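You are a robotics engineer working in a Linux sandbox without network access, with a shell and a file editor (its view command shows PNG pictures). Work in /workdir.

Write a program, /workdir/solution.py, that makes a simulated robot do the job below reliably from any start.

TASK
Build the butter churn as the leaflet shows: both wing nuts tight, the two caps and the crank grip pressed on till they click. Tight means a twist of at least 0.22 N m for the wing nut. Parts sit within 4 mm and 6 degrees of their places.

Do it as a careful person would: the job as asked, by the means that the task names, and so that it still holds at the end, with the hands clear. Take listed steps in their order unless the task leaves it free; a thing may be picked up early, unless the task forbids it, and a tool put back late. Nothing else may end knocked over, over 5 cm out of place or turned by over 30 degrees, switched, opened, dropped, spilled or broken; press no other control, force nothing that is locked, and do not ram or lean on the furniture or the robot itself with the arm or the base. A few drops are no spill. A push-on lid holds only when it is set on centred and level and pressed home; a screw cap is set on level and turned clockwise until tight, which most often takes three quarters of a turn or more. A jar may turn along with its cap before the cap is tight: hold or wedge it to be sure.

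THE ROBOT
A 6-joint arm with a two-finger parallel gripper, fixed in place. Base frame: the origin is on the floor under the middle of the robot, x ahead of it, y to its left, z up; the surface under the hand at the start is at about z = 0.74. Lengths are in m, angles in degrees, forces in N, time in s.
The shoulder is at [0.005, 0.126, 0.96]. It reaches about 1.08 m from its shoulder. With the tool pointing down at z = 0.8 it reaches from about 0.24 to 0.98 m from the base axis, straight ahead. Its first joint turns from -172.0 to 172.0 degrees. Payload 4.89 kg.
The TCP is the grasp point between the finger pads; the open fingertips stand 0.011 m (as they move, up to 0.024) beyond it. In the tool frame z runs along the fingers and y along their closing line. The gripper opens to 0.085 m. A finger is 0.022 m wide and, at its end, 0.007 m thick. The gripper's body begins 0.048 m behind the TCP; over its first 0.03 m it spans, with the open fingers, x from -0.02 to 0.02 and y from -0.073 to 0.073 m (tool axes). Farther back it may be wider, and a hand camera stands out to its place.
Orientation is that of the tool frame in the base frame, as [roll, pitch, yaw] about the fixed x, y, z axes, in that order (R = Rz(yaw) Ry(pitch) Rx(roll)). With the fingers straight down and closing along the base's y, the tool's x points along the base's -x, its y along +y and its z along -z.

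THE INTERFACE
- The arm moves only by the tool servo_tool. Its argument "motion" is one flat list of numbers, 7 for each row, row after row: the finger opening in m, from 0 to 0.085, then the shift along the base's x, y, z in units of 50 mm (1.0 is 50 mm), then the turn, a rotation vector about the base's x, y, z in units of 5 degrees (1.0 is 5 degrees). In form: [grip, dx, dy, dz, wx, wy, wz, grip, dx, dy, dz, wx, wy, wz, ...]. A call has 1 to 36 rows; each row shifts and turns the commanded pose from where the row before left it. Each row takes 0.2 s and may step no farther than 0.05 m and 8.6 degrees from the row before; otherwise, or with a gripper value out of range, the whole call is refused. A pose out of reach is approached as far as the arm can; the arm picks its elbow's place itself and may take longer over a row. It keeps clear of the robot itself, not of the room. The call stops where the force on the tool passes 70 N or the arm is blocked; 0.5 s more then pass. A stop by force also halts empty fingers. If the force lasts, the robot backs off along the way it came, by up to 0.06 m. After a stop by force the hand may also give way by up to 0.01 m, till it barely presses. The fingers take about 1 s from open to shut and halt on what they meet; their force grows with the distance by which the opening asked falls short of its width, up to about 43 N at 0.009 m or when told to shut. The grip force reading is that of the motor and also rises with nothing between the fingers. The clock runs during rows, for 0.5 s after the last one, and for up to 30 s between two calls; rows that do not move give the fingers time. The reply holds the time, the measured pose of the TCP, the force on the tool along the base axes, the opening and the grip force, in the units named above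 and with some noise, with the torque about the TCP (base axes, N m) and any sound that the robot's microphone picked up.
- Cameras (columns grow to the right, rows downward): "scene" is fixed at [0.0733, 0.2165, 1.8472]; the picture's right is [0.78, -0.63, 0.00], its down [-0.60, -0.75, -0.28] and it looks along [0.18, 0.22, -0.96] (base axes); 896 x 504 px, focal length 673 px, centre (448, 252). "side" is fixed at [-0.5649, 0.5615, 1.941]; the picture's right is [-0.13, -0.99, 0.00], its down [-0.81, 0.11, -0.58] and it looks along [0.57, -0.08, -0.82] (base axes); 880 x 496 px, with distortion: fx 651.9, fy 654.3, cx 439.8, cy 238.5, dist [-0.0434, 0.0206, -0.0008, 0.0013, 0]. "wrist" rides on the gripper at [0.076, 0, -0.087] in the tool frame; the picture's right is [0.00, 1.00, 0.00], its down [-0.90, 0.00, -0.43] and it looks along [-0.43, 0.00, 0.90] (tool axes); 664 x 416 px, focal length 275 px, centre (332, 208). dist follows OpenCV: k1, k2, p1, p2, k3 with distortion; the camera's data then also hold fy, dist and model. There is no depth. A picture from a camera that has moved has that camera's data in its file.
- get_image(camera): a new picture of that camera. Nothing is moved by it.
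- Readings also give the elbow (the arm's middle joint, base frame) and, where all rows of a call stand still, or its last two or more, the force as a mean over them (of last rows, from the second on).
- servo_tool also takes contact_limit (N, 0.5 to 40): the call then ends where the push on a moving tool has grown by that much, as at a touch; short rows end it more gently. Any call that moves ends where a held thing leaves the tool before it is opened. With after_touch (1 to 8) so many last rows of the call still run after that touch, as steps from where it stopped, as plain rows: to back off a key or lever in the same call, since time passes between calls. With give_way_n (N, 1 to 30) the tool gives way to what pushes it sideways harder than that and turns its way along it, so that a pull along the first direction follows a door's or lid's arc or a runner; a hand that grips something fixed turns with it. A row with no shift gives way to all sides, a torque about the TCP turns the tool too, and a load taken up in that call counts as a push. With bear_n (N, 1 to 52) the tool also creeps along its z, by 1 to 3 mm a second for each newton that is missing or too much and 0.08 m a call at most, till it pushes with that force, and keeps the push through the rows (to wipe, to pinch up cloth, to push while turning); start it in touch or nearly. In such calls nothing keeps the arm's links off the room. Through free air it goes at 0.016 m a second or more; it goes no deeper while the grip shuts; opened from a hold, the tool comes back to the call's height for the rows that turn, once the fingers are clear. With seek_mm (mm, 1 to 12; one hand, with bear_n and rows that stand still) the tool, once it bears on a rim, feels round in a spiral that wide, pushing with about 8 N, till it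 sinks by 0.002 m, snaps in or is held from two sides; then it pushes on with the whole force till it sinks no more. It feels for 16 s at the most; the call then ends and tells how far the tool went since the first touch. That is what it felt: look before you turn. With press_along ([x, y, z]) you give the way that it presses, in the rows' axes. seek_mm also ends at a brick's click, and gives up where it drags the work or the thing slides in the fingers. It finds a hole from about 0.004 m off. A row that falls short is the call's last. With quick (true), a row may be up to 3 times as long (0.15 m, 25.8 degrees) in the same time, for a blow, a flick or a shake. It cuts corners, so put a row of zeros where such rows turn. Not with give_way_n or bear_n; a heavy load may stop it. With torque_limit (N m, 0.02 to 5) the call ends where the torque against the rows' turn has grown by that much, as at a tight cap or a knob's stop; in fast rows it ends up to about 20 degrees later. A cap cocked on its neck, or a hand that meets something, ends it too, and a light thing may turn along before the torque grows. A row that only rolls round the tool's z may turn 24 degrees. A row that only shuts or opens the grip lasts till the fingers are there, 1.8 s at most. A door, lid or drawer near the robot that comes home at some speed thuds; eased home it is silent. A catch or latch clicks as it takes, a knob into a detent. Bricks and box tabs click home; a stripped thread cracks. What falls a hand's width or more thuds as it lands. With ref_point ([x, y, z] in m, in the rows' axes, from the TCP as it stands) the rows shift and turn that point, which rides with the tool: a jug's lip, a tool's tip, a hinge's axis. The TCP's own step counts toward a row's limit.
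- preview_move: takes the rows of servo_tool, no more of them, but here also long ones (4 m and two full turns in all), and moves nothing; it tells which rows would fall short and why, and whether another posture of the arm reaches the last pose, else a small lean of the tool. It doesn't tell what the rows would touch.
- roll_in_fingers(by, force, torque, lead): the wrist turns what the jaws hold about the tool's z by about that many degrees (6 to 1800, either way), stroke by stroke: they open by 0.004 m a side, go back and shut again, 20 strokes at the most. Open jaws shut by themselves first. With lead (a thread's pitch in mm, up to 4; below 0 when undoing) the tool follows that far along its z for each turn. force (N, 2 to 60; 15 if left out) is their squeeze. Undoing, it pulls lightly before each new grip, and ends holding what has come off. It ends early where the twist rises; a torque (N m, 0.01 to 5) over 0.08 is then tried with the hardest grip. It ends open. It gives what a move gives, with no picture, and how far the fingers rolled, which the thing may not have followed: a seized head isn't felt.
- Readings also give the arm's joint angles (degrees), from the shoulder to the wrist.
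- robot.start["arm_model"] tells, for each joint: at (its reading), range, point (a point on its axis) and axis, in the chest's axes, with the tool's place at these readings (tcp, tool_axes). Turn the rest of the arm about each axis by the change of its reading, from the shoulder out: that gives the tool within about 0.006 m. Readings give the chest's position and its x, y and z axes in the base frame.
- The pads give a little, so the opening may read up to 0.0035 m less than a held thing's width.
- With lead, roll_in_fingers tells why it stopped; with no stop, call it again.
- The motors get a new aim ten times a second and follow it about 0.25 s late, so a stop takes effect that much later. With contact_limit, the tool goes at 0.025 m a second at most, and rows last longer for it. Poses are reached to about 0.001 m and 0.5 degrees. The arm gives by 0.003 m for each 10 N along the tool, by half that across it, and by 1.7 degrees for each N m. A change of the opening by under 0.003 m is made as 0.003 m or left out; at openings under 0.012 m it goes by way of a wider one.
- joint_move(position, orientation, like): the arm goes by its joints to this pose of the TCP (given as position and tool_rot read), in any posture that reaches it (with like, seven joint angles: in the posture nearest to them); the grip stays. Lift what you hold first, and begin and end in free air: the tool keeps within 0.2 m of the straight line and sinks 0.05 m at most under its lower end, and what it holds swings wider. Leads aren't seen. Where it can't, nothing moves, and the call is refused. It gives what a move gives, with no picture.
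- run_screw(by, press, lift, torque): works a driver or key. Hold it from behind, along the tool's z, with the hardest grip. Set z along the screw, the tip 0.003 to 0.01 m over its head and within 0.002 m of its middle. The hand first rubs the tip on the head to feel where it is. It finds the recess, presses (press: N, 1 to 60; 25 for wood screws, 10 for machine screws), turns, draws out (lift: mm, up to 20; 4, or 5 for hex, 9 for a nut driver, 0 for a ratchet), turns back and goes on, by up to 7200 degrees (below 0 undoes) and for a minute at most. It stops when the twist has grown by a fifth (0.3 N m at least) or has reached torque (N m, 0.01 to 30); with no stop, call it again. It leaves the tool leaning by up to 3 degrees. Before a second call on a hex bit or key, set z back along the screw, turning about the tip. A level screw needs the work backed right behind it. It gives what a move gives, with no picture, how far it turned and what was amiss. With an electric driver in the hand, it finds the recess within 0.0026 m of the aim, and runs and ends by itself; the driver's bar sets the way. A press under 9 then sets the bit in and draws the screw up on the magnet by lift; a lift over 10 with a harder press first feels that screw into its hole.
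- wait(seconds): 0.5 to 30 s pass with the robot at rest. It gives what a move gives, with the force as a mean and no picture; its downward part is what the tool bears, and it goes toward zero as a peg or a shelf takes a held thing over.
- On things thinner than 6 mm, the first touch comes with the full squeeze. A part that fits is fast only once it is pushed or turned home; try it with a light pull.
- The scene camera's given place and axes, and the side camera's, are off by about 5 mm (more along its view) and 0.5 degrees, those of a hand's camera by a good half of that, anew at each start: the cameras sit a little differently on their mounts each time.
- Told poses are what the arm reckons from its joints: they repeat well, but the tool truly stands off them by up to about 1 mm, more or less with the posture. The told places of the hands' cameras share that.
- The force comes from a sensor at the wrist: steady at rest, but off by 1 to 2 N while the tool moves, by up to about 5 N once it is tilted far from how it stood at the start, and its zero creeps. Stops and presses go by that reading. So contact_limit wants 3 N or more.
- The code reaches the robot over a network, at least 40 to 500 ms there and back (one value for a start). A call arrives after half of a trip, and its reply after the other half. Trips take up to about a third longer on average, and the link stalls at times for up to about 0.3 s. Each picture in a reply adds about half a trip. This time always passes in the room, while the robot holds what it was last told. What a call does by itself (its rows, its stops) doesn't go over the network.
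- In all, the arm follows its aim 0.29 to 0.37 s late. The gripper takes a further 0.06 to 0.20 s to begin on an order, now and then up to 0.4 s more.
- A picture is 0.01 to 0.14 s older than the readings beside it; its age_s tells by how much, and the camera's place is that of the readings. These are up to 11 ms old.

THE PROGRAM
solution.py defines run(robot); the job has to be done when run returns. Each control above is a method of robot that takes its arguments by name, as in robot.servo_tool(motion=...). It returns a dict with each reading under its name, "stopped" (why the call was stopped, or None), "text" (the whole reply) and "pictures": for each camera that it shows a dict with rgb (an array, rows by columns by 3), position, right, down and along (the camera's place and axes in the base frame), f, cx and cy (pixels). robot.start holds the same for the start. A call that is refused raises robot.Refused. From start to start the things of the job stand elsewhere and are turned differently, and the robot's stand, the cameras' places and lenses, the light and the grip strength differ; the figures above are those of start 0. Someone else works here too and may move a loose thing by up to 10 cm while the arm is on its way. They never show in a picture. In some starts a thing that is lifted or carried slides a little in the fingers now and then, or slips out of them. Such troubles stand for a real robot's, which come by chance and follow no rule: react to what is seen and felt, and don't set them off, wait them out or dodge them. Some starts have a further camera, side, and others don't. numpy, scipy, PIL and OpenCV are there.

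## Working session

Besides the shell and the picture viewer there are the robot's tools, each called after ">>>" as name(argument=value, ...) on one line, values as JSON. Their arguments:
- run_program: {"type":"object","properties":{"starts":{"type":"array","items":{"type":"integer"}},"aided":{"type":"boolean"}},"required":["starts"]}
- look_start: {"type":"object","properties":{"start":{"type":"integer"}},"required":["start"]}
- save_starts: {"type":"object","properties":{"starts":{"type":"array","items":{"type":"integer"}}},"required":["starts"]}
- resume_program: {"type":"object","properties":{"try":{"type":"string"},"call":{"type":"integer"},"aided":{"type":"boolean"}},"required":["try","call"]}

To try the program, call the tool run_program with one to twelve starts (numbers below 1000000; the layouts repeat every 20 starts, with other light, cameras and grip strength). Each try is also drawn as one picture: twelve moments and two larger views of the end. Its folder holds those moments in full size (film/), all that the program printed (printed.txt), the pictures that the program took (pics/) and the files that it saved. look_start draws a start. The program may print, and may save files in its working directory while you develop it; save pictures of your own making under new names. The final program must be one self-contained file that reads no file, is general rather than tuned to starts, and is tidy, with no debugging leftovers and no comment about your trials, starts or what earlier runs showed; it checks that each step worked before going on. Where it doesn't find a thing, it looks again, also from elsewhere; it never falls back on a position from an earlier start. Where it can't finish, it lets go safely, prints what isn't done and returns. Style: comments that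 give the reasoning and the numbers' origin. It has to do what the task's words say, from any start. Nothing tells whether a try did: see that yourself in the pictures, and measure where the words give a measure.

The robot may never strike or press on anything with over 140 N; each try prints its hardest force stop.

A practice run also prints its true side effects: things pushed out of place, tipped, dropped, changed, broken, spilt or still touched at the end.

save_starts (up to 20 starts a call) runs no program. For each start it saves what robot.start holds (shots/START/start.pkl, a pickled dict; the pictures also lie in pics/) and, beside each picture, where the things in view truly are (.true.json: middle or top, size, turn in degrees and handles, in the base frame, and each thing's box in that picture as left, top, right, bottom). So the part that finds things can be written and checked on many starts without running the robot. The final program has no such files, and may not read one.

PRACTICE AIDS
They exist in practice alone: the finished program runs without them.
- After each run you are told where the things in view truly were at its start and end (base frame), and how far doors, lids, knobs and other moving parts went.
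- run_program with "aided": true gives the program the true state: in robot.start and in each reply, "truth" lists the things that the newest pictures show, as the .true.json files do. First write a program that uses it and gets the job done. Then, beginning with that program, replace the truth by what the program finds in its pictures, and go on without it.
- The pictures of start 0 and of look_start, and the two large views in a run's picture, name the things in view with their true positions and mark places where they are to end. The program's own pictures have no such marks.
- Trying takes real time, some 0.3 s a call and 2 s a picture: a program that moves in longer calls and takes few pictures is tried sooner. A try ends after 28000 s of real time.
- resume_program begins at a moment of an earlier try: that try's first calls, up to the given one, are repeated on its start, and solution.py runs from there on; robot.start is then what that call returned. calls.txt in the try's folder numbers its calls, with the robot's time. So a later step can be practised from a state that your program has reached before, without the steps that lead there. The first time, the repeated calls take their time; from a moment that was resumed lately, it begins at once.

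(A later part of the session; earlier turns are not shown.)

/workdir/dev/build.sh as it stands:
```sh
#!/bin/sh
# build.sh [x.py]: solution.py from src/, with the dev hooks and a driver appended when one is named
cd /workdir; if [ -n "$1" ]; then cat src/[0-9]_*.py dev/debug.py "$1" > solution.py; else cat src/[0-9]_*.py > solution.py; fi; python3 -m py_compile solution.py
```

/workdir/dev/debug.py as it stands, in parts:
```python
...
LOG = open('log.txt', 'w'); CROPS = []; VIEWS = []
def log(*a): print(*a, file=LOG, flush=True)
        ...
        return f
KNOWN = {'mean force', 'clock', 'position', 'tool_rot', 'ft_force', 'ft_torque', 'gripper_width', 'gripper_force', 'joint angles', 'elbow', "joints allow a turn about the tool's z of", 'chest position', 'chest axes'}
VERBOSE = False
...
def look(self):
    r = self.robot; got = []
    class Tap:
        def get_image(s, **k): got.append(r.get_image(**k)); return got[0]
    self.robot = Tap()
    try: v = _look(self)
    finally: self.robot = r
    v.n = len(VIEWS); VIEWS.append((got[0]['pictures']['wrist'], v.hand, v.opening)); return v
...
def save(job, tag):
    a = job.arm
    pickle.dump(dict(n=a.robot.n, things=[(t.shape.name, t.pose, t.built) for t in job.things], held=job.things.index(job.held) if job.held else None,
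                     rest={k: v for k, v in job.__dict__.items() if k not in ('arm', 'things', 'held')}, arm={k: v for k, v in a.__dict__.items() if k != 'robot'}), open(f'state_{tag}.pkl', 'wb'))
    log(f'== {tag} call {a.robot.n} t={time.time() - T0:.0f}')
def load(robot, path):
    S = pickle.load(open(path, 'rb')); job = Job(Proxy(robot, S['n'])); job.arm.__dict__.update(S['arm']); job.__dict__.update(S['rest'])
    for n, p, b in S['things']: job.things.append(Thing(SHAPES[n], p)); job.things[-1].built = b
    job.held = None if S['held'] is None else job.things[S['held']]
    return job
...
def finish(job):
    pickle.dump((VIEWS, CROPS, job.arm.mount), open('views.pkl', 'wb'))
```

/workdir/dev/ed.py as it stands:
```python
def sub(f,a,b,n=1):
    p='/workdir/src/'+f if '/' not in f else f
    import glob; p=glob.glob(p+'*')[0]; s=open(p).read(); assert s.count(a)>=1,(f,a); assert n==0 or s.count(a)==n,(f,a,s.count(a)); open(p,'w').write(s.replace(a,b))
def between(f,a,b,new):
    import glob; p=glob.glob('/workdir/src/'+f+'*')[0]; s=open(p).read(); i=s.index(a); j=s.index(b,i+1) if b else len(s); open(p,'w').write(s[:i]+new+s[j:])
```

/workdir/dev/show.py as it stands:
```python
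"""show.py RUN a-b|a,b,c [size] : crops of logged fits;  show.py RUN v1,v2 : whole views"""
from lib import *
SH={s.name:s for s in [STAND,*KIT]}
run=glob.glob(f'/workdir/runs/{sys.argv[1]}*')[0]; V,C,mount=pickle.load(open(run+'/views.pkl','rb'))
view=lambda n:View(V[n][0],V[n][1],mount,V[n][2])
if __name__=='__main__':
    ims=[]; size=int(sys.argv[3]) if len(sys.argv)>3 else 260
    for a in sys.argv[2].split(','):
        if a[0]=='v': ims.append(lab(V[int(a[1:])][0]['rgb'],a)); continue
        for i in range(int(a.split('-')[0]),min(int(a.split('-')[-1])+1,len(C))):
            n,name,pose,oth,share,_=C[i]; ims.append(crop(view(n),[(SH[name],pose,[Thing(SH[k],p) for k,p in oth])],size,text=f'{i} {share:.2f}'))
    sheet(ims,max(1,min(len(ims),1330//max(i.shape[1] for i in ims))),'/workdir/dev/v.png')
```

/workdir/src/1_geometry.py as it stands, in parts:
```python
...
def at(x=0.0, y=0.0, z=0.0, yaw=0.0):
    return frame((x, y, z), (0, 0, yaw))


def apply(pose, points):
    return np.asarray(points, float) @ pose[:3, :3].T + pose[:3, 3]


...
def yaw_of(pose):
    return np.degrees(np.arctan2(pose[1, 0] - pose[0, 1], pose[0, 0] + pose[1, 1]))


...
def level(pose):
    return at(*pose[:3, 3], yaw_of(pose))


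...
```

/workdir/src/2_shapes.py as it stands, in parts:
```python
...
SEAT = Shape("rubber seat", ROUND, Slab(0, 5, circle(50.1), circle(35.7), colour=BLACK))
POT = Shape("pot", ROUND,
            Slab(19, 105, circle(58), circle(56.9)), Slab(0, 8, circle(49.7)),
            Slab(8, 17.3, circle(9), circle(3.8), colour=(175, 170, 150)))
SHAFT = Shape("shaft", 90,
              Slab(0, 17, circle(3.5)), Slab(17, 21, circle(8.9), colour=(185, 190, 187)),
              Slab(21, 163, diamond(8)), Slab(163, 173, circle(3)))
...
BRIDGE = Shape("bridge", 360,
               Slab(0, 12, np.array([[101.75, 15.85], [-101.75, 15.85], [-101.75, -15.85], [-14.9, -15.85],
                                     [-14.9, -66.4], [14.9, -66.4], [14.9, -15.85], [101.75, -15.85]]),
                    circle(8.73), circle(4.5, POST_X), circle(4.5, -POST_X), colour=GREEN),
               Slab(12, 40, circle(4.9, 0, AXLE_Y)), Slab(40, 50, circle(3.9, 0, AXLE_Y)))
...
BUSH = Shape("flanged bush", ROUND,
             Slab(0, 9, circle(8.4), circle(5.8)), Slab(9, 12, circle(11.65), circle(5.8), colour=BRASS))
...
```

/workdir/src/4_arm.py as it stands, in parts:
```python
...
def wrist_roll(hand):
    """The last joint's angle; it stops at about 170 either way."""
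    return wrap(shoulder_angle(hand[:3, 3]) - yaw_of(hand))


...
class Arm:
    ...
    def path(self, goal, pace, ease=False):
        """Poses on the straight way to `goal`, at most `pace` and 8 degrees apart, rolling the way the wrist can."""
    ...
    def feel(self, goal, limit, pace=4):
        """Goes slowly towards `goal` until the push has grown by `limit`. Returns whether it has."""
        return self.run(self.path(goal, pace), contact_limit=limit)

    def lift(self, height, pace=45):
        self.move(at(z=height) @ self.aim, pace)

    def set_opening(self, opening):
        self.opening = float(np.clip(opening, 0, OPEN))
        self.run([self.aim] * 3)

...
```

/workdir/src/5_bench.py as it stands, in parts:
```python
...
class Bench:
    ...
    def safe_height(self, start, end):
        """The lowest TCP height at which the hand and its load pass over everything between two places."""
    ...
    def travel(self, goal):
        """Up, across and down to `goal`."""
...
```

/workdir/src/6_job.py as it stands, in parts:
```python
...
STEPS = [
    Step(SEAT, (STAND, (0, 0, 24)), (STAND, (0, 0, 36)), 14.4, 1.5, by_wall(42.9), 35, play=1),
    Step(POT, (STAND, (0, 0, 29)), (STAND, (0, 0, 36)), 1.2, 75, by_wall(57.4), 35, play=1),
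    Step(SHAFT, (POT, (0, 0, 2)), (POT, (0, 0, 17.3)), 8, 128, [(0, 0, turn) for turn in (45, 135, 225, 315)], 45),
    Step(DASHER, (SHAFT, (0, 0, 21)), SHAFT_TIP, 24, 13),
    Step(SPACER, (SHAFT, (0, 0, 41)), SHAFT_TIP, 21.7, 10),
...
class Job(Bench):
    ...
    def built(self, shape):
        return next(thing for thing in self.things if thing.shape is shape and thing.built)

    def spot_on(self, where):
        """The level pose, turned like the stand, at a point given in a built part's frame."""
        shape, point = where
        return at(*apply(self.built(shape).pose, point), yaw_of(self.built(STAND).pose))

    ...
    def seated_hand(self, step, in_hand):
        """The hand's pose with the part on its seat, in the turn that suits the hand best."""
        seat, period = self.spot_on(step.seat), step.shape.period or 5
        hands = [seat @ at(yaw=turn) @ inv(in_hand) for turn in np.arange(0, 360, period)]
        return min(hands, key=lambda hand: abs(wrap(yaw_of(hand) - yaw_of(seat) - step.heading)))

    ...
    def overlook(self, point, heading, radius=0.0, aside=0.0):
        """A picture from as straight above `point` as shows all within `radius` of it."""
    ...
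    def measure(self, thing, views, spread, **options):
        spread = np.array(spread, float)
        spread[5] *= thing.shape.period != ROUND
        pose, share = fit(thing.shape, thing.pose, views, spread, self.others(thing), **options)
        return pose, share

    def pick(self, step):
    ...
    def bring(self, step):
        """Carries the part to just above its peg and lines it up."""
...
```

```bash
cd /workdir; python3 - <<'E'
import sys; sys.path.insert(0,'dev')
from ed import *
sub('/workdir/dev/debug.py',"KNOWN = {'mean force',","KNOWN = {'stops so far', 'mean force',")
sub('6_job',"(POT, (0, 0, 2))","(POT, (0, 0, 3.5))")
E
cat > dev/x.py <<'E'

def place(job, step, thing):
    arm = job.arm; goal = job.seated_hand(step, job.in_hand)
    peg = job.spot_on(step.peg)
    log('err', (apply(arm.pose, job.in_hand[:3, 3]) - peg[:3, 3]), 'F', arm.force)
    lowest = peg[2, 3] - 44 if step.peg[0] is SHAFT else 0
    depth = max(goal[2, 3] - 3, lowest)
    first = at(z=max(depth - arm.aim[2, 3], -20)) @ arm.aim
    if not arm.feel(first, 5, 2) and first[2, 3] > depth + .1: arm.feel(at(z=depth - goal[2, 3]) @ goal, 5, 3)
    log('left', (arm.pose - goal)[:3, 3], 'below peg', peg[2, 3] - apply(arm.pose, job.in_hand[:3, 3])[2])
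    thing.pose = job.spot_on(step.seat) @ at(yaw=yaw_of(arm.pose @ job.in_hand) - yaw_of(job.spot_on(step.seat))); thing.built = True; job.held = None
    arm.set_opening(step.width + 10); arm.lift(job.safe_height(arm.aim, arm.aim) - arm.aim[2, 3], 20)
    views = [arm.look(), job.overlook(apply(thing.pose, [0, 0, thing.shape.height]), yaw_of(arm.aim), thing.shape.radius)]
    thing.pose, _ = job.measure(thing, views, (2, 2, 2, 1, 1, 3))
def run(robot):
    job = load(robot, '/workdir/runs/013_start0/state_4.pkl')
    job.built(SEAT).pose = job.spot_on(STEPS[0].seat)
    try:
        for i in range(4, 10):
            step = STEPS[i]
            thing = job.pick(step); log('held', job.arm.width, job.arm.force, job.arm.torque); save(job, f'{i}p')
            job.bring(step); save(job, f'{i}b')
            place(job, step, thing)
            save(job, str(i + 1))
    except Exception: traceback.print_exc(file=LOG); print(traceback.format_exc()[-300:])
    finish(job)
E
dev/build.sh dev/x.py
```

```text
(no output)
```

>>> resume_program(try="013_start0", call=125)

```text
start 0: the program ran to its end; ended at 474 s after 165 calls; force stops 1, the hardest at 88 N; side effects: none; picture: runs/014_start0/film.png
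truly, at the start (base frame, m): churn stand middle [0.273, 0.418, 0.83], turned -34.0 degrees; rubber seat middle [0.174, 0.703, 0.754], turned -31.0 degrees; churn pot middle [0.042, 0.778, 0.796], turned -31.0 degrees; square shaft middle [0.098, 0.51, 0.83], turned -31.0 degrees; wooden dasher middle [0.035, 0.56, 0.754], turned -31.0 degrees; wooden dasher middle [0.114, 0.613, 0.754], turned -31.0 degrees; wooden spacer middle [0.359, 0.209, 0.754], turned -43.0 degrees; splash lid middle [-0.044, 0.642, 0.754], turned -31.0 degrees; churn bridge middle [0.587, 0.285, 0.777], turned -43.0 degrees; flanged bush middle [0.403, 0.256, 0.75], turned -43.0 degrees; small gear middle [0.41, 0.161, 0.756], turned -43.0 degrees; thrust washer middle [0.454, 0.209, 0.754], turned -43.0 degrees; crank wheel middle [0.519, 0.08, 0.761], turned -43.0 degrees; wing nut middle [0.458, 0.308, 0.753], turned 27.0 degrees; wing nut middle [0.51, 0.273, 0.753], turned 27.0 degrees; shaft cap middle [0.506, 0.181, 0.751], turned -43.0 degrees
truly, at the end (base frame, m): churn stand middle [0.273, 0.418, 0.83], turned -34.0 degrees; rubber seat middle [0.274, 0.418, 0.766], turned -105.0 degrees; churn pot middle [0.273, 0.417, 0.821], turned -105.0 degrees; square shaft middle [0.273, 0.417, 0.859], turned -121.0 degrees; wooden dasher middle [0.273, 0.417, 0.845], turned -25.0 degrees; wooden dasher middle [0.273, 0.417, 0.805], turned -34.0 degrees; wooden spacer middle [0.273, 0.416, 0.825], turned 32.0 degrees; splash lid middle [0.274, 0.417, 0.878], turned -65.0 degrees; churn bridge middle [0.259, 0.397, 0.921], turned -34.0 degrees; flanged bush middle [0.274, 0.417, 0.913], turned -18.0 degrees; small gear middle [0.41, 0.161, 0.756], turned -43.0 degrees; thrust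 washer middle [0.244, 0.375, 0.91], turned -12.0 degrees; crank wheel middle [0.519, 0.08, 0.761], turned -43.0 degrees; wing nut middle [0.458, 0.308, 0.753], turned 27.0 degrees; wing nut middle [0.51, 0.273, 0.753], turned 27.0 degrees; shaft cap middle [0.506, 0.181, 0.751], turned -43.0 degrees
```

```bash
cd /workdir; cat runs/014_start0/log.txt | cut -c1-200
```

```text
  0 measure spacer v[0] 0.72 [358.2  208.45 744.83   0.     0.     0.  ] d [-0.    0.14 -0.01  0.    0.    0.  ]
  1 measure spacer v[0, 1] 0.73 [358.31 208.37 744.3   -0.    -0.     0.  ] d [ 0.11 -0.08 -0.53 -0.   -0.    0.  ]
   #133 servo {'contact_limit': 6} [357.7 208.5 777.6] yaw 29.8 F [0.3, 0.0, 0.1] T [0.0, 0.03, 0.0] w 37.5 0.0 
  2 check_hold spacer v[2] 0.72 [  0.88   0.03 -33.4    0.3   -0.75 -29.8 ] d [ 0.41  0.03 -0.    0.3  -0.75 -0.  ]
held 21.2 [-0.1  0.  -0.8] [ 0.01  0.   -0.02]
== 4p call 136 t=154
  3 measure shaft v[3] 0.52 [273.59 416.04 773.57  -0.07  -0.08 -35.4 ] d [ 0.   -0.01 -0.03  0.46  0.12  0.85]
  4 check_hold spacer v[4] 0.82 [  0.9    0.   -33.44   0.16  -0.47 -29.8 ] d [ 0.02 -0.03 -0.05 -0.14  0.28  0.  ]
  5 measure shaft v[4] 0.80 [273.58 416.05 773.57  -0.41  -0.13 -35.39] d [-0.    0.01  0.   -0.35 -0.05  0.02]
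== 4b call 144 t=165
err [-0.1   0.11  4.18] F [ 0.2  0.2 -0.1]
   #145 servo {'contact_limit': 5} [273.9 417.2 964. ] yaw 55.0 F [-0.1, 0.3, 0.1] T [-0.04, -0.01, 0.0] w 21.2 36.7 
   #146 servo {'contact_limit': 5} [273.2 416.4 902.8] yaw 55.0 F [0.5, 0.3, 0.4] T [-0.03, 0.07, 0.01] w 21.2 36.2 
left [-0.17  0.59 54.78] below peg 77.2154241680272
  6 measure spacer v[5, 6] 0.67 [273.74 416.69 815.61  -0.24  -0.82  25.2 ] d [ 0.06  0.34  1.04 -0.24 -0.82  0.  ]
== 5 call 151 t=176
  7 measure dasher v[7] 0.75 [ 35.1  559.35 743.34   0.     0.   148.84] d [-0.22  0.29 -0.01  0.   -0.   -0.07]
  8 measure dasher v[7, 8] 0.71 [ 35.06 559.39 743.03   0.    -0.   148.81] d [-0.04  0.04 -0.31  0.   -0.   -0.03]
   #160 servo {'contact_limit': 6} [ 35.4 559.9 779.3] yaw 73.4 F [0.5, 0.0, 0.1] T [0.01, 0.07, 0.0] w 40.5 0.0 
  9 check_hold dasher v[9] 0.32 [ -0.02  -0.02 -36.32  -0.05   0.21  76.4 ] d [ 0.47 -0.02  0.05 -0.1   0.4   0.99]
held 22.3 [ 0.4  0.3 -0.4] [-0.04  0.05  0.  ]
== 5p call 163 t=188
  10 measure shaft v[10] 0.35 [273.58 416.05 773.56  -0.22  -0.29 -35.07] d [-0.01 -0.   -0.01  0.19 -0.16  0.32]
  11 check_hold dasher v[11] 0.40 [  0.07  -0.06 -36.28   0.04   0.2   76.31] d [ 0.09 -0.04  0.04  0.09 -0.01 -0.09]
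  12 measure shaft v[11] 0.52 [273.57 416.05 773.56  -0.18  -0.27 -35.1 ] d [-0.01  0.   -0.    0.04  0.02 -0.03]
== 5b call 172 t=203
err [-0.09  0.25  3.67] F [0.  0.  0.1]
   #173 servo {'contact_limit': 5} [273.6 417.3 968.5] yaw 68.9 F [0.3, 0.1, 3.9] T [-0.01, 0.04, 0.01] w 22.3 33.1 
   #174 servo {'contact_limit': 5} [273.5 417.2 968.2] yaw 68.9 F [0.4, -0.1, 0.2] T [0.01, 0.05, 0.0] w 22.1 33.8 ['stopped in row 3: TOUCH']
left [ 0.04  0.96 97.37] below peg 14.6332175098687
   #175 servo {} [273.5 417.2 968.2] yaw 68.9 F [0.21, 0.08, -0.05] T [0.02, 0.05, 0.0] w 34.5 0.1 ['heard: thud']
  13 measure dasher v[12, 13] 0.42 [273.44 416.55 833.62   0.54   0.94 143.02] d [-0.02  0.17 -0.93  0.54  0.94 -2.2 ]
== 6 call 179 t=214
  14 measure splash lid v[14] 0.80 [-43.74 641.89 743.86   0.     0.    -0.  ] d [-0.55  0.23 -0.12  0.   -0.    0.  ]
  15 measure splash lid v[14, 15] 0.78 [-43.66 641.89 743.92   0.     0.    -0.  ] d [0.09 0.   0.05 0.   0.   0.  ]
   #187 servo {'contact_limit': 6} [-43.9 642.1 779.6] yaw 90.1 F [0.2, -0.3, 0.1] T [0.04, 0.02, 0.01] w 43.2 0.1 
  16 check_hold splash lid v[16] 0.79 [ -0.19   0.01 -35.58  -0.06   0.18 -90.1 ] d [0.08 0.01 0.01 0.04 0.18 0.  ]
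held 28.299999999999997 [ 0.2  0.  -1. ] [ 0.    0.03 -0.01]
== 6p call 190 t=226
  17 measure shaft v[17] 0.53 [273.58 416.05 773.53   0.04  -0.24 -33.19] d [ 0.    0.   -0.02  0.22  0.02  1.91]
  18 check_hold splash lid v[18] 0.75 [ -0.18   0.13 -35.76   0.26   0.01 -90.1 ] d [ 0.01  0.11 -0.18  0.32 -0.17  0.  ]
  19 measure shaft v[18] 0.00 [273.58 416.05 773.53   0.04  -0.24 -33.19] d [ 0. -0.  0.  0.  0. -0.]
== 6b call 199 t=240
err [0.3  0.09 4.31] F [ 0.   0.3 -0.6]
   #200 servo {'contact_limit': 5} [273.2 416.6 966.4] yaw 55.6 F [0.1, -0.2, -0.3] T [0.03, 0.0, 0.01] w 28.3 42.6 
   #201 servo {'contact_limit': 5} [273.9 416.7 903.5] yaw 55.6 F [-0.1, -0.2, 0.1] T [0.04, -0.02, 0.0] w 28.1 42.8 ['stopped in row 22: TOUCH']
left [ 0.3  -0.03  0.83] below peg 78.78912006457062
  20 measure splash lid v[19, 20] 0.86 [273.67 416.53 867.53   0.75  -0.2  -34.5 ] d [ 0.36  0.01  0.61  0.75 -0.2  -0.  ]
== 7 call 206 t=255
  21 measure bridge v[21] 0.80 [604.06 303.43 751.86   0.54  -0.13 -42.95] d [-0.06 -0.31 -0.01 -0.41  0.02  0.04]
  22 measure bridge v[21, 22] 0.81 [604.02 303.47 752.17   0.31  -0.04 -42.96] d [-0.04  0.04  0.31 -0.23  0.09 -0.01]
   #214 servo {'contact_limit': 6} [582.1 323.5 777. ] yaw -42.9 F [0.4, 0.1, 0.4] T [-0.01, 0.05, 0.01] w 48.1 0.1 
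  23 check_hold bridge v[23] 0.63 [ 29.92  -0.05 -25.14  -0.59   0.1    0.07] d [ 0.12 -0.05 -0.16 -0.4   0.24  0.13]
held 32.0 [ 0.3  0.  -2.9] [0.08 0.08 0.  ]
== 7p call 217 t=270
  24 measure stand v[24] 0.68 [273.07 417.37 740.06  -0.    -0.   -34.48] d [-0.    0.63 -0.08  0.    0.   -0.  ]
  25 check_hold bridge v[25] 0.68 [ 29.98  -0.09 -25.15  -0.72   0.07  -0.03] d [ 0.06 -0.04 -0.01 -0.13 -0.03 -0.1 ]
  26 measure stand v[25] 0.60 [273.89 416.6  740.04  -0.    -0.   -34.43] d [ 0.82 -0.76 -0.03  0.    0.    0.05]
== 7b call 230 t=290
err [0.25 0.3  3.66] F [ 0.1 -0.4 -2.5]
   #231 servo {'contact_limit': 5} [249.  433.5 928.7] yaw -34.5 F [0.5, -0.3, -2.3] T [0.11, 0.1, 0.01] w 32.0 41.0 
   #232 servo {'contact_limit': 5} [248.9 433.2 921.3] yaw -34.5 F [0.2, 0.0, -1.8] T [0.02, 0.03, -0.01] w 32.0 40.0 ['stopped in row 4: TOUCH']
left [-0.1  -0.17  0.15] below peg 23.48592349141643
  27 measure bridge v[26, 27] 0.75 [273.75 416.59 895.6    0.05  -0.12 -34.6 ] d [-0.14 -0.02 -0.44  0.05 -0.12 -0.08]
== 8 call 238 t=302
  28 measure thrust washer v[28] 0.82 [453.75 208.5  752.15   0.    -0.    -0.  ] d [-0.01  0.27 -0.14  0.    0.   -0.  ]
  29 measure thrust washer v[28, 29] 0.81 [453.77 208.5  751.87  -0.    -0.    -0.  ] d [ 0.01 -0.   -0.28 -0.    0.   -0.  ]
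   #246 servo {'contact_limit': 6} [453.5 208.  776.1] yaw 30.0 F [-0.1, -0.5, 0.4] T [0.07, -0.03, 0.0] w 41.6 0.0 
  30 check_hold thrust washer v[30] 0.70 [  0.31   0.08 -24.28  -0.36   0.22 -30.  ] d [-0.13  0.08 -0.06 -0.14  0.23  0.  ]
held 24.8 [-0.2 -0.1 -0.7] [ 0.03 -0.04 -0.01]
== 8p call 249 t=319
  31 measure bridge v[31] 0.70 [273.51 417.   895.95   0.05  -0.12 -34.59] d [-0.24  0.41  0.36 -0.   -0.    0.01]
  32 check_hold thrust washer v[32] 0.69 [  0.44   0.   -24.26  -0.42   0.29 -30.  ] d [ 0.13 -0.07  0.03 -0.06  0.07  0.  ]
  33 measure bridge v[32] 0.79 [273.22 416.8  895.93   0.05  -0.12 -34.57] d [-0.3  -0.2  -0.02 -0.   -0.    0.01]
== 8b call 257 t=336
err [ 0.06 -0.15  3.86] F [ 0.3 -0.2  0.1]
   #258 servo {'contact_limit': 5} [243.4 373.2 953.9] yaw 55.6 F [0.1, -0.2, 0.3] T [0.04, 0.0, 0.0] w 24.8 42.4 
   #259 servo {'contact_limit': 5} [243.2 373.  929.6] yaw 55.6 F [0.2, -0.4, 1.8] T [0.11, 0.0, 0.01] w 24.8 42.2 
left [ 0.08  0.   -2.54] below peg 40.54287293356924
  34 measure thrust washer v[33, 34] 0.81 [243.77 374.42 907.67  -0.04  -0.38  25.6 ] d [ 0.37  0.84 -0.22 -0.04 -0.38 -0.  ]
== 9 call 264 t=351
  35 measure flanged bush v[35] 0.95 [402.61 255.84 744.41  -0.    -0.     0.  ] d [ 0.04 -0.09 -0.04  0.    0.   -0.  ]
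  36 measure flanged bush v[35, 36] 0.81 [402.57 255.93 744.24   0.    -0.    -0.  ] d [-0.04  0.08 -0.17  0.   -0.   -0.  ]
   #272 servo {'contact_limit': 6} [402.7 255.8 776.3] yaw 30.2 F [0.0, -0.2, 0.2] T [0.04, -0.01, 0.0] w 39.1 0.0 
  37 check_hold flanged bush v[37] 0.56 [  0.25  -0.05 -32.15  -0.01  -0.56 -30.2 ] d [ 0.3  -0.05  0.01  0.25 -0.41 -0.  ]
held 23.7 [ 0.1  0.  -0.8] [ 0.01  0.01 -0.02]
== 9p call 275 t=365
  38 measure shaft v[38] 0.48 [273.57 416.05 773.55  -0.08  -0.11 -32.4 ] d [-0.   -0.    0.02 -0.11  0.13  0.79]
  39 check_hold flanged bush v[39] 0.69 [  0.26  -0.06 -32.14  -0.06  -0.67 -30.2 ] d [ 0.02 -0.01  0.01 -0.05 -0.1   0.  ]
  40 measure shaft v[39] 0.75 [273.57 416.05 773.56  -0.28  -0.22 -32.41] d [-0.    0.    0.   -0.2  -0.11 -0.01]
== 9b call 283 t=377
err [0.12 0.1  4.11] F [ 0.2 -0.3 -0.7]
   #284 servo {'contact_limit': 5} [273.9 416.9 962.1] yaw 56.0 F [0.1, 0.2, 0.2] T [-0.03, 0.01, 0.01] w 23.7 40.6 
   #285 servo {'contact_limit': 5} [273.6 416.9 938.9] yaw 56.0 F [0.2, -0.2, 0.4] T [0.04, -0.01, 0.01] w 23.7 40.9 ['stopped in row 10: TOUCH']
left [0.24 0.15 7.83] below peg 39.78904679213679
  41 measure flanged bush v[40, 41] 0.74 [273.82 417.19 906.13  -0.18  -0.6   25.8 ] d [ 0.61  0.39  7.19 -0.18 -0.6  -0.  ]
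== 10 call 290 t=390
```

View /workdir/runs/014_start0/film.png

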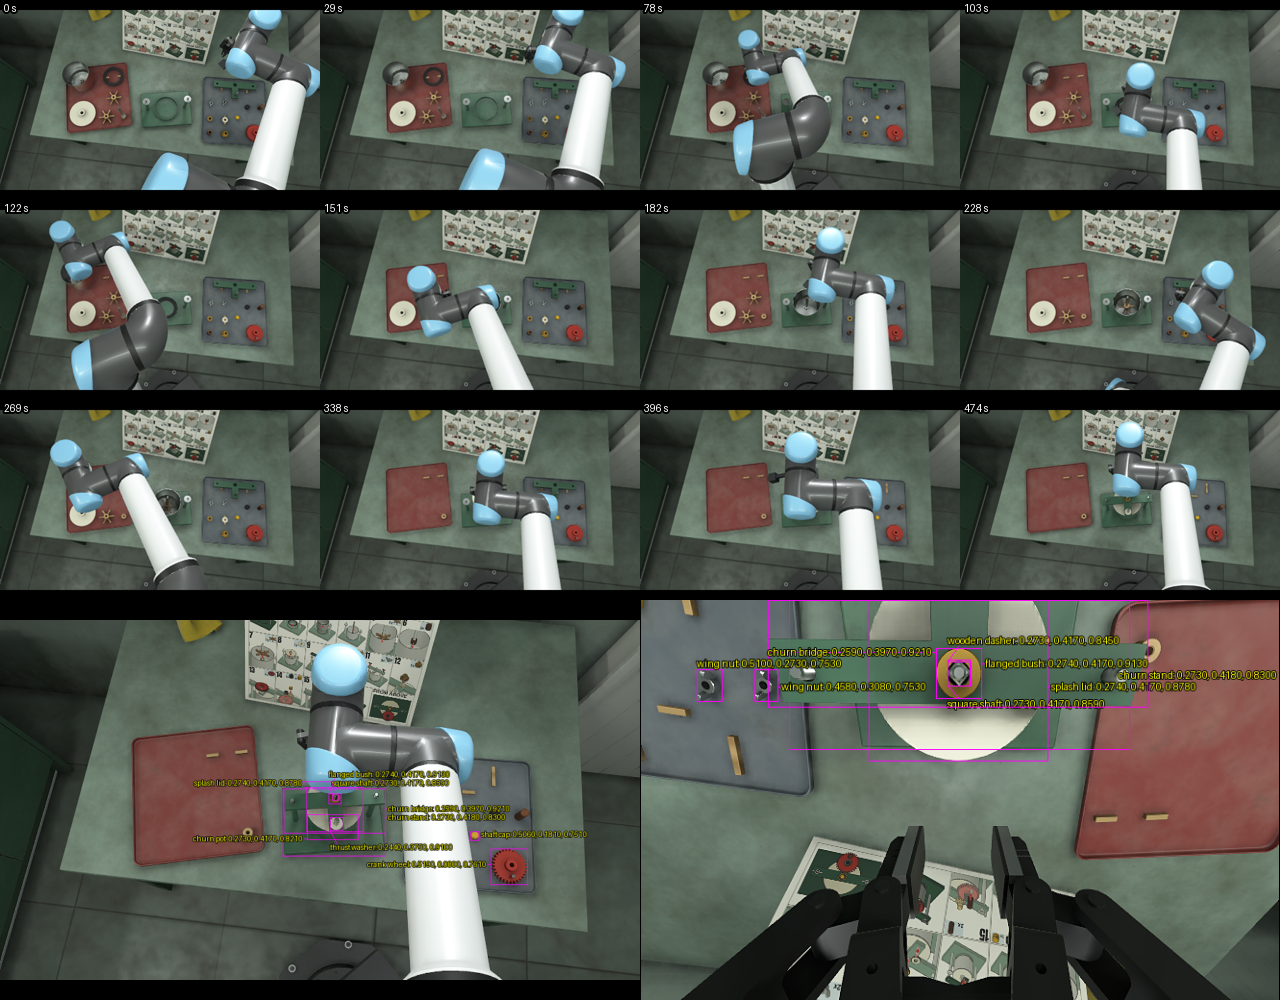

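```bash
cd /workdir/dev; python3 show.py 014 7-13,35,37,39,41 330
```

```text
(no output)
```

View /workdir/dev/v.png

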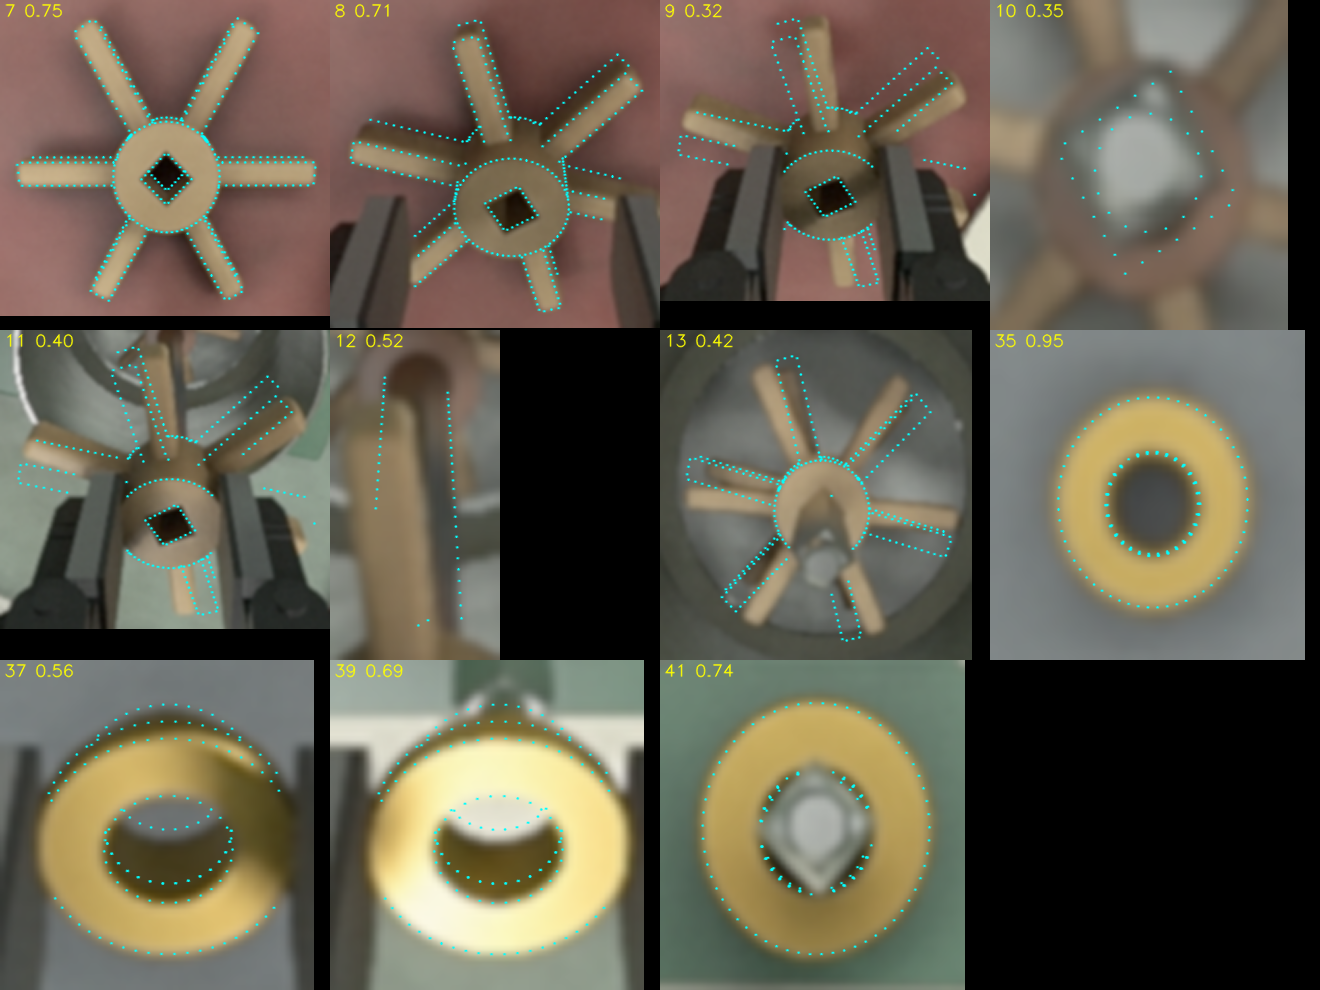

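```bash
cd /workdir; cat > dev/x.py <<'E'

def run(robot):
    global VERBOSE
    job = load(robot, '/workdir/runs/014_start0/state_9b.pkl'); arm = job.arm
    try:
        step = STEPS[9]; thing = job.held; goal = job.seated_hand(step, job.in_hand)
        arm.feel(at(z=12) @ goal, 5, 3); arm.feel(goal, 5, 1)
        for f in (8, 15, 25, 35):
            arm.run([arm.aim] * 8, bear_n=f); log('left', (arm.pose - goal)[:3, 3], arm.text[-1:]); 
        arm.run([at(z=8) @ arm.aim] + [at(z=8) @ arm.aim] * 2)
        thing.pose = job.spot_on(step.seat); thing.built = True; job.held = None
        arm.set_opening(step.width + 10); arm.lift(job.safe_height(arm.aim, arm.aim) - arm.aim[2, 3], 20)
        views = [arm.look(), job.overlook(apply(thing.pose, [0, 0, thing.shape.height]), yaw_of(arm.aim), thing.shape.radius)]
        thing.pose, _ = job.measure(thing, views, (2, 2, 2, 1, 1, 3))
        save(job, '10')
        step = STEPS[10]
        thing = job.pick(step); log('held', job.arm.width, job.arm.force, job.arm.torque); save(job, '10p')
        job.bring(step); save(job, '10b')
        goal = job.seated_hand(step, job.in_hand); VERBOSE = True
        arm.feel(goal, 4, 1); log('left', (arm.pose - goal)[:3, 3], 'roll', wrist_roll(arm.pose))
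        arm.run([arm.aim] * 4, bear_n=4); log('left', (arm.pose - goal)[:3, 3])
        for k in range(3):
            arm.run([arm.aim @ at(yaw=-15 * i) for i in (1, 2, 3, 3, 3)], bear_n=4, torque_limit=0.35); log('left', (arm.pose - goal)[:3, 3], 'roll', wrist_roll(arm.pose))
        arm.look()
        save(job, '10c')
    except Exception: traceback.print_exc(file=LOG); print(traceback.format_exc()[-300:])
    finish(job)
E
dev/build.sh dev/x.py
```

```text
(no output)
```

>>> resume_program(try="014_start0", call=283)

```text
start 0: the program ran to its end; ended at 483 s after 9 calls; force stops 0; side effects: none; picture: runs/015_start0/film.png
truly, at the start (base frame, m): churn stand middle [0.273, 0.418, 0.83], turned -34.0 degrees; rubber seat middle [0.174, 0.703, 0.754], turned -31.0 degrees; churn pot middle [0.042, 0.778, 0.796], turned -31.0 degrees; square shaft middle [0.098, 0.51, 0.83], turned -31.0 degrees; wooden dasher middle [0.035, 0.56, 0.754], turned -31.0 degrees; wooden dasher middle [0.114, 0.613, 0.754], turned -31.0 degrees; wooden spacer middle [0.359, 0.209, 0.754], turned -43.0 degrees; splash lid middle [-0.044, 0.642, 0.754], turned -31.0 degrees; churn bridge middle [0.587, 0.285, 0.777], turned -43.0 degrees; flanged bush middle [0.403, 0.256, 0.75], turned -43.0 degrees; small gear middle [0.41, 0.161, 0.756], turned -43.0 degrees; thrust washer middle [0.454, 0.209, 0.754], turned -43.0 degrees; crank wheel middle [0.519, 0.08, 0.761], turned -43.0 degrees; wing nut middle [0.458, 0.308, 0.753], turned 27.0 degrees; wing nut middle [0.51, 0.273, 0.753], turned 27.0 degrees; shaft cap middle [0.506, 0.181, 0.751], turned -43.0 degrees
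truly, at the end (base frame, m): churn stand middle [0.273, 0.418, 0.83], turned -34.0 degrees; churn pot middle [0.273, 0.417, 0.821], turned -105.0 degrees; square shaft middle [0.274, 0.417, 0.859], turned -121.0 degrees; wooden dasher middle [0.274, 0.417, 0.845], turned -25.0 degrees; wooden dasher middle [0.274, 0.417, 0.805], turned -34.0 degrees; wooden spacer middle [0.273, 0.417, 0.825], turned 32.0 degrees; splash lid middle [0.274, 0.417, 0.878], turned -65.0 degrees; churn bridge middle [0.26, 0.397, 0.921], turned -34.0 degrees; flanged bush middle [0.274, 0.418, 0.911], turned -18.0 degrees; small gear middle [0.41, 0.161, 0.756], turned -43.0 degrees; thrust washer middle [0.244, 0.375, 0.91], turned -12.0 degrees; crank wheel middle [0.519, 0.08, 0.761], turned -43.0 degrees; wing nut middle [0.458, 0.308, 0.753], turned 27.0 degrees; wing nut middle [0.51, 0.273, 0.753], turned 27.0 degrees; shaft cap middle [0.506, 0.181, 0.751], turned -43.0 degrees; axle cap middle [0.579, 0.188, 0.751], turned -43.0 degrees
^^^^^^^^^^^^^^^^^^^^^^^^^^^^
  File "solution.py", line 573, in lift
    self.move(at(z=height) @ self.aim, pace)
    ~~~~~~~~~^^^^^^^^^^^^^^^^^^^^^^^^^^^^^^^
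  File "solution.py", line 566, in move
    raise Trouble("the arm fell short of its aim")
<run_path>.Trouble: the arm fell short of its aim
```

```bash
cd /workdir; cat runs/015_start0/log.txt | cut -c1-300
```

```text
   #284 servo {'contact_limit': 5} [273.6 416.7 943.1] yaw 56.0 F [0.1, 0.0, 0.5] T [0.01, -0.01, 0.0] w 23.7 41.0 
   #285 servo {'contact_limit': 5} [273.8 416.7 939.1] yaw 56.0 F [0.4, 0.1, 0.5] T [0.0, 0.03, 0.01] w 23.7 41.3 ['stopped in row 7: TOUCH']
   #286 servo {'bear_n': 8} [273.8 416.7 939.1] yaw 56.0 F [-0.93, -1.23, 7.34] T [0.0, 0.03, 0.01] w 23.7 41.0 
left [ 0.44 -0.05  8.03] N
   #287 servo {'bear_n': 15} [273.8 416.8 937.3] yaw 56.0 F [-0.78, -0.53, 12.84] T [0.02, 0.07, 0.02] w 23.7 41.1 
left [0.44 0.05 6.23] N
   #288 servo {'bear_n': 25} [273.8 417.4 931.7] yaw 56.1 F [-1.31, -0.7, 20.8] T [-0.05, -0.02, 0.03] w 23.7 40.5 
left [0.44 0.65 0.63] N
   #289 servo {'bear_n': 35} [273.8 417.4 931.6] yaw 56.0 F [-3.67, -2.54, 33.59] T [-0.12, -0.12, -0.02] w 23.7 41.2 
left [0.44 0.65 0.53] N
```

```bash
cd /workdir; python3 - <<'E'
import sys; sys.path.insert(0,'dev')
from ed import *
sub('/workdir/dev/x.py',"for f in (8, 15, 25, 35):","for f in (35, 35, 1):")
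sub('/workdir/dev/x.py',"        arm.run([at(z=8) @ arm.aim] + [at(z=8) @ arm.aim] * 2)\n","")
E
dev/build.sh dev/x.py
```

```text
(no output)
```

>>> resume_program(try="014_start0", call=283)

```text
start 0: the program ran to its end; ended at 524 s after 37 calls; force stops 0; side effects: ch nut1 is still touched; picture: runs/016_start0/film.png
truly, at the start (base frame, m): churn stand middle [0.273, 0.418, 0.83], turned -34.0 degrees; rubber seat middle [0.174, 0.703, 0.754], turned -31.0 degrees; churn pot middle [0.042, 0.778, 0.796], turned -31.0 degrees; square shaft middle [0.098, 0.51, 0.83], turned -31.0 degrees; wooden dasher middle [0.035, 0.56, 0.754], turned -31.0 degrees; wooden dasher middle [0.114, 0.613, 0.754], turned -31.0 degrees; wooden spacer middle [0.359, 0.209, 0.754], turned -43.0 degrees; splash lid middle [-0.044, 0.642, 0.754], turned -31.0 degrees; churn bridge middle [0.587, 0.285, 0.777], turned -43.0 degrees; flanged bush middle [0.403, 0.256, 0.75], turned -43.0 degrees; small gear middle [0.41, 0.161, 0.756], turned -43.0 degrees; thrust washer middle [0.454, 0.209, 0.754], turned -43.0 degrees; crank wheel middle [0.519, 0.08, 0.761], turned -43.0 degrees; wing nut middle [0.458, 0.308, 0.753], turned 27.0 degrees; wing nut middle [0.51, 0.273, 0.753], turned 27.0 degrees; shaft cap middle [0.506, 0.181, 0.751], turned -43.0 degrees
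truly, at the end (base frame, m): churn stand middle [0.273, 0.417, 0.83], turned -35.0 degrees; churn pot middle [0.273, 0.417, 0.821], turned -105.0 degrees; square shaft middle [0.273, 0.417, 0.859], turned -122.0 degrees; splash lid middle [0.274, 0.417, 0.878], turned -65.0 degrees; churn bridge middle [0.259, 0.396, 0.921], turned -35.0 degrees; flanged bush middle [0.273, 0.416, 0.911], turned -18.0 degrees; small gear middle [0.41, 0.161, 0.756], turned -43.0 degrees; thrust washer middle [0.243, 0.374, 0.91], turned -12.0 degrees; crank wheel middle [0.519, 0.08, 0.761], turned -43.0 degrees; wing nut middle [0.458, 0.308, 0.753], turned 27.0 degrees; wing nut middle [0.343, 0.369, 0.924], turned 11.0 degrees; shaft cap middle [0.506, 0.181, 0.751], turned -43.0 degrees; axle cap middle [0.579, 0.188, 0.751], turned -43.0 degrees; crank grip middle [0.621, 0.149, 0.765], turned -43.0 degrees; churn gears tray middle [0.521, 0.215, 0.746], turned -43.0 degrees; churn leaflet middle [0.506, 0.7, 0.873], turned -50.0 degrees
```

```bash
cd /workdir; cat runs/016_start0/log.txt | cut -c1-300
```

```text
   #284 servo {'contact_limit': 5} [273.6 416.7 942.6] yaw 56.0 F [-0.2, 0.0, 0.5] T [0.0, -0.03, 0.01] w 23.7 41.0 
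   #285 servo {'contact_limit': 5} [273.8 416.8 939. ] yaw 56.0 F [0.4, -0.1, 0.6] T [0.03, 0.03, 0.01] w 23.7 41.3 ['stopped in row 7: TOUCH']
   #286 servo {'bear_n': 35} [274.3 417.6 931.5] yaw 56.0 F [-2.34, -1.48, 25.26] T [-0.19, -0.1, 0.0] w 23.7 41.2 
left [0.94 0.85 0.43] N
   #287 servo {'bear_n': 35} [274.3 417.6 931.5] yaw 56.0 F [-3.59, -2.3, 34.46] T [-0.2, -0.13, -0.02] w 23.7 40.3 
left [0.94 0.85 0.43] N
   #288 servo {'bear_n': 1} [273.7 416.4 931.8] yaw 56.0 F [0.56, 0.72, 4.8] T [0.01, 0.02, 0.0] w 23.7 40.1 
left [ 0.34 -0.35  0.73] N
  0 measure flanged bush v[0, 1] 0.69 [273.63 416.17 904.47  -0.16  -0.19 -34.43] d [ 0.42 -0.63  5.54 -0.16 -0.19 -0.  ]
== 10 call 293 t=41
  1 measure wing nut v[2] 0.62 [509.66 272.72 743.72  -0.     0.    26.83] d [ 0.13  0.17 -0.05 -0.    0.   -0.81]
  2 measure wing nut v[2, 3] 0.61 [509.67 272.77 743.94  -0.     0.    26.97] d [ 0.01  0.05  0.21 -0.    0.    0.14]
   #301 servo {'contact_limit': 6} [508.9 272.9 770.2] yaw 26.8 F [0.0, -0.1, 0.0] T [0.01, -0.01, 0.0] w 33.6 0.0 
  3 check_hold wing nut v[4] 0.59 [  0.48   0.01 -26.33  -0.19   0.57   0.34] d [-0.19  0.01 -0.06 -0.19  0.67  0.17]
held 17.7 [ 0.1 -0.2 -0.7] [ 0.04  0.   -0.01]
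== 10p call 304 t=53
  4 measure stand v[5] 0.60 [273.15 416.78 739.93  -0.    -0.   -34.44] d [-0.74  0.18 -0.1  -0.    0.   -0.01]
  5 check_hold wing nut v[6] 0.62 [  0.4   -0.01 -26.36  -0.12   0.56   0.22] d [-0.08 -0.02 -0.03  0.08 -0.   -0.12]
  6 measure stand v[6] 0.44 [272.61 417.22 739.94  -0.    -0.   -34.47] d [-0.54  0.44  0.01  0.   -0.   -0.03]
== 10b call 314 t=69
   #315 servo {'contact_limit': 4} [343.  368.6 941.5] yaw 145.4 F [0.7, -0.7, -0.3] T [-0.02, 0.03, -0.01] w 17.7 40.7 ['stopped in row 10: TOUCH']
left [-0.26 -0.18  7.21] roll -109.67547293564508
   #316 servo {'bear_n': 4} [343.  368.6 941.5] yaw 145.4 F [-0.26, -0.71, 3.57] T [0.0, 0.09, -0.01] w 17.7 40.7 
left [-0.26 -0.18  7.21]
   #317 servo {'bear_n': 4, 'torque_limit': 0.35} [342.8 368.5 941.3] yaw 100.4 F [-0.24, -0.79, 3.83] T [0.04, 0.08, 0.03] w 17.7 40.2 
left [-0.46 -0.28  7.01] roll -64.67088738752948
   #318 servo {'bear_n': 4, 'torque_limit': 0.35} [342.7 368.5 941.1] yaw 55.1 F [-1.66, -2.0, 4.03] T [-0.07, 0.06, 0.03] w 17.7 40.6 
left [-0.56 -0.28  6.81] roll -19.36397428365413
   #319 servo {'bear_n': 4, 'torque_limit': 0.35} [342.6 368.6 941. ] yaw 10.3 F [-1.06, -1.21, 3.29] T [0.02, 0.02, 0.03] w 17.7 41.2 
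left [-0.66 -0.18  6.71] roll 25.454794619044037
== 10c call 320 t=92
```

```bash
cd /workdir
cat > dev/x.py <<'E'

def run(robot):
    global VERBOSE
    job = load(robot, '/workdir/runs/016_start0/state_10c.pkl'); arm = job.arm
    try:
        step = STEPS[10]; thing = job.held; goal = job.seated_hand(step, job.in_hand); VERBOSE = True
        axis = arm.pose[:2, 3].copy()
        def spin(by, pace):
            n = int(np.ceil(abs(by) / pace)); s = level(arm.aim); s[:2, 3] = axis
            return [s @ at(yaw=by * (i + 1) / n) for i in range(n)]
        def regrip(by):
            arm.opening = 46; rows = spin(by, 20)
            arm.run([arm.aim] * 3 + rows + rows[-1:] * 2); arm.set_opening(6)
        regrip(180 - 45 - 0) if False else None
        regrip(180)
        for k in range(16):
            left = (arm.pose - goal)[2, 3]; done = False
            for part in range(1 if left > 2 else 4):
                if arm.run(spin(-180, 15) if left > 2 else spin(-45, 3), bear_n=4, torque_limit=0.2): done = True; break
            log('left', (arm.pose - goal)[:3, 3], 'roll', wrist_roll(arm.pose))
            if done: break
            regrip(180)
        save(job, '10d')
        for k in range(12):
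            arm.run(spin(-2, 1) + spin(-2, 1)[-1:] * 3)
            if abs(arm.torque[2]) > 0.4: break
        thing.pose = arm.pose @ job.in_hand; thing.built = True; job.held = None
        arm.set_opening(30); arm.lift(50, 20); arm.look()
        save(job, '11')
        bush = job.built(BUSH); arm.opening = 12.5
        top = job.spot_on((BRIDGE, (0, 0, 15))) @ at(z=23.9, yaw=45)
        job.travel(top @ at(z=12)); arm.look()
        arm.feel(top, 4, 1)
        for f in (20, 30, 40, 50, 1):
            arm.run([arm.aim] * 8, bear_n=f); log('left', (arm.pose - top)[:3, 3])
        arm.lift(50, 20)
        views = [arm.look(), job.overlook(apply(bush.pose, [0, 0, 12]), yaw_of(arm.aim), 12)]
        bush.pose = job.spot_on(STEPS[9].seat); bush.pose, _ = job.measure(bush, views, (2, 2, 2, 1, 1, 3))
        save(job, '11x')
    except Exception: traceback.print_exc(file=LOG); print(traceback.format_exc()[-300:])
    finish(job)
E
dev/build.sh dev/x.py
```

```text
(no output)
```

>>> resume_program(try="016_start0", call=320)

```text
start 0: the program ran to its end; ended at 609 s after 25 calls; force stops 0; side effects: ch bridge is still touched; ch nut1 is still touched; picture: runs/017_start0/film.png
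truly, at the start (base frame, m): churn stand middle [0.273, 0.418, 0.83], turned -34.0 degrees; rubber seat middle [0.174, 0.703, 0.754], turned -31.0 degrees; churn pot middle [0.042, 0.778, 0.796], turned -31.0 degrees; square shaft middle [0.098, 0.51, 0.83], turned -31.0 degrees; wooden dasher middle [0.035, 0.56, 0.754], turned -31.0 degrees; wooden dasher middle [0.114, 0.613, 0.754], turned -31.0 degrees; wooden spacer middle [0.359, 0.209, 0.754], turned -43.0 degrees; splash lid middle [-0.044, 0.642, 0.754], turned -31.0 degrees; churn bridge middle [0.587, 0.285, 0.777], turned -43.0 degrees; flanged bush middle [0.403, 0.256, 0.75], turned -43.0 degrees; small gear middle [0.41, 0.161, 0.756], turned -43.0 degrees; thrust washer middle [0.454, 0.209, 0.754], turned -43.0 degrees; crank wheel middle [0.519, 0.08, 0.761], turned -43.0 degrees; wing nut middle [0.458, 0.308, 0.753], turned 27.0 degrees; wing nut middle [0.51, 0.273, 0.753], turned 27.0 degrees; shaft cap middle [0.506, 0.181, 0.751], turned -43.0 degrees
truly, at the end (base frame, m): churn stand middle [0.274, 0.416, 0.83], turned -36.0 degrees; churn pot middle [0.274, 0.415, 0.821], turned -106.0 degrees; square shaft middle [0.274, 0.415, 0.859], turned -123.0 degrees; splash lid middle [0.275, 0.415, 0.878], turned -67.0 degrees; churn bridge middle [0.259, 0.395, 0.921], turned -36.0 degrees; flanged bush middle [0.274, 0.415, 0.911], turned -20.0 degrees; small gear middle [0.41, 0.161, 0.756], turned -43.0 degrees; thrust washer middle [0.244, 0.373, 0.91], turned -13.0 degrees; crank wheel middle [0.519, 0.08, 0.761], turned -43.0 degrees; wing nut middle [0.458, 0.308, 0.753], turned 27.0 degrees; wing nut middle [0.343, 0.366, 0.921], turned -146.0 degrees; shaft cap middle [0.506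, 0.181, 0.751], turned -43.0 degrees; axle cap middle [0.579, 0.188, 0.751], turned -43.0 degrees; crank grip middle [0.621, 0.149, 0.765], turned -43.0 degrees; churn gears tray middle [0.521, 0.215, 0.746], turned -43.0 degrees; churn leaflet middle [0.506, 0.7, 0.873], turned -50.0 degrees
(**k)
                  ~~~~~~~~~~~~~~~~~~^^^^^
           ~~~~~~~~~~~~^^
Refused: row 4 steps farther than a row can; nothing moved
```

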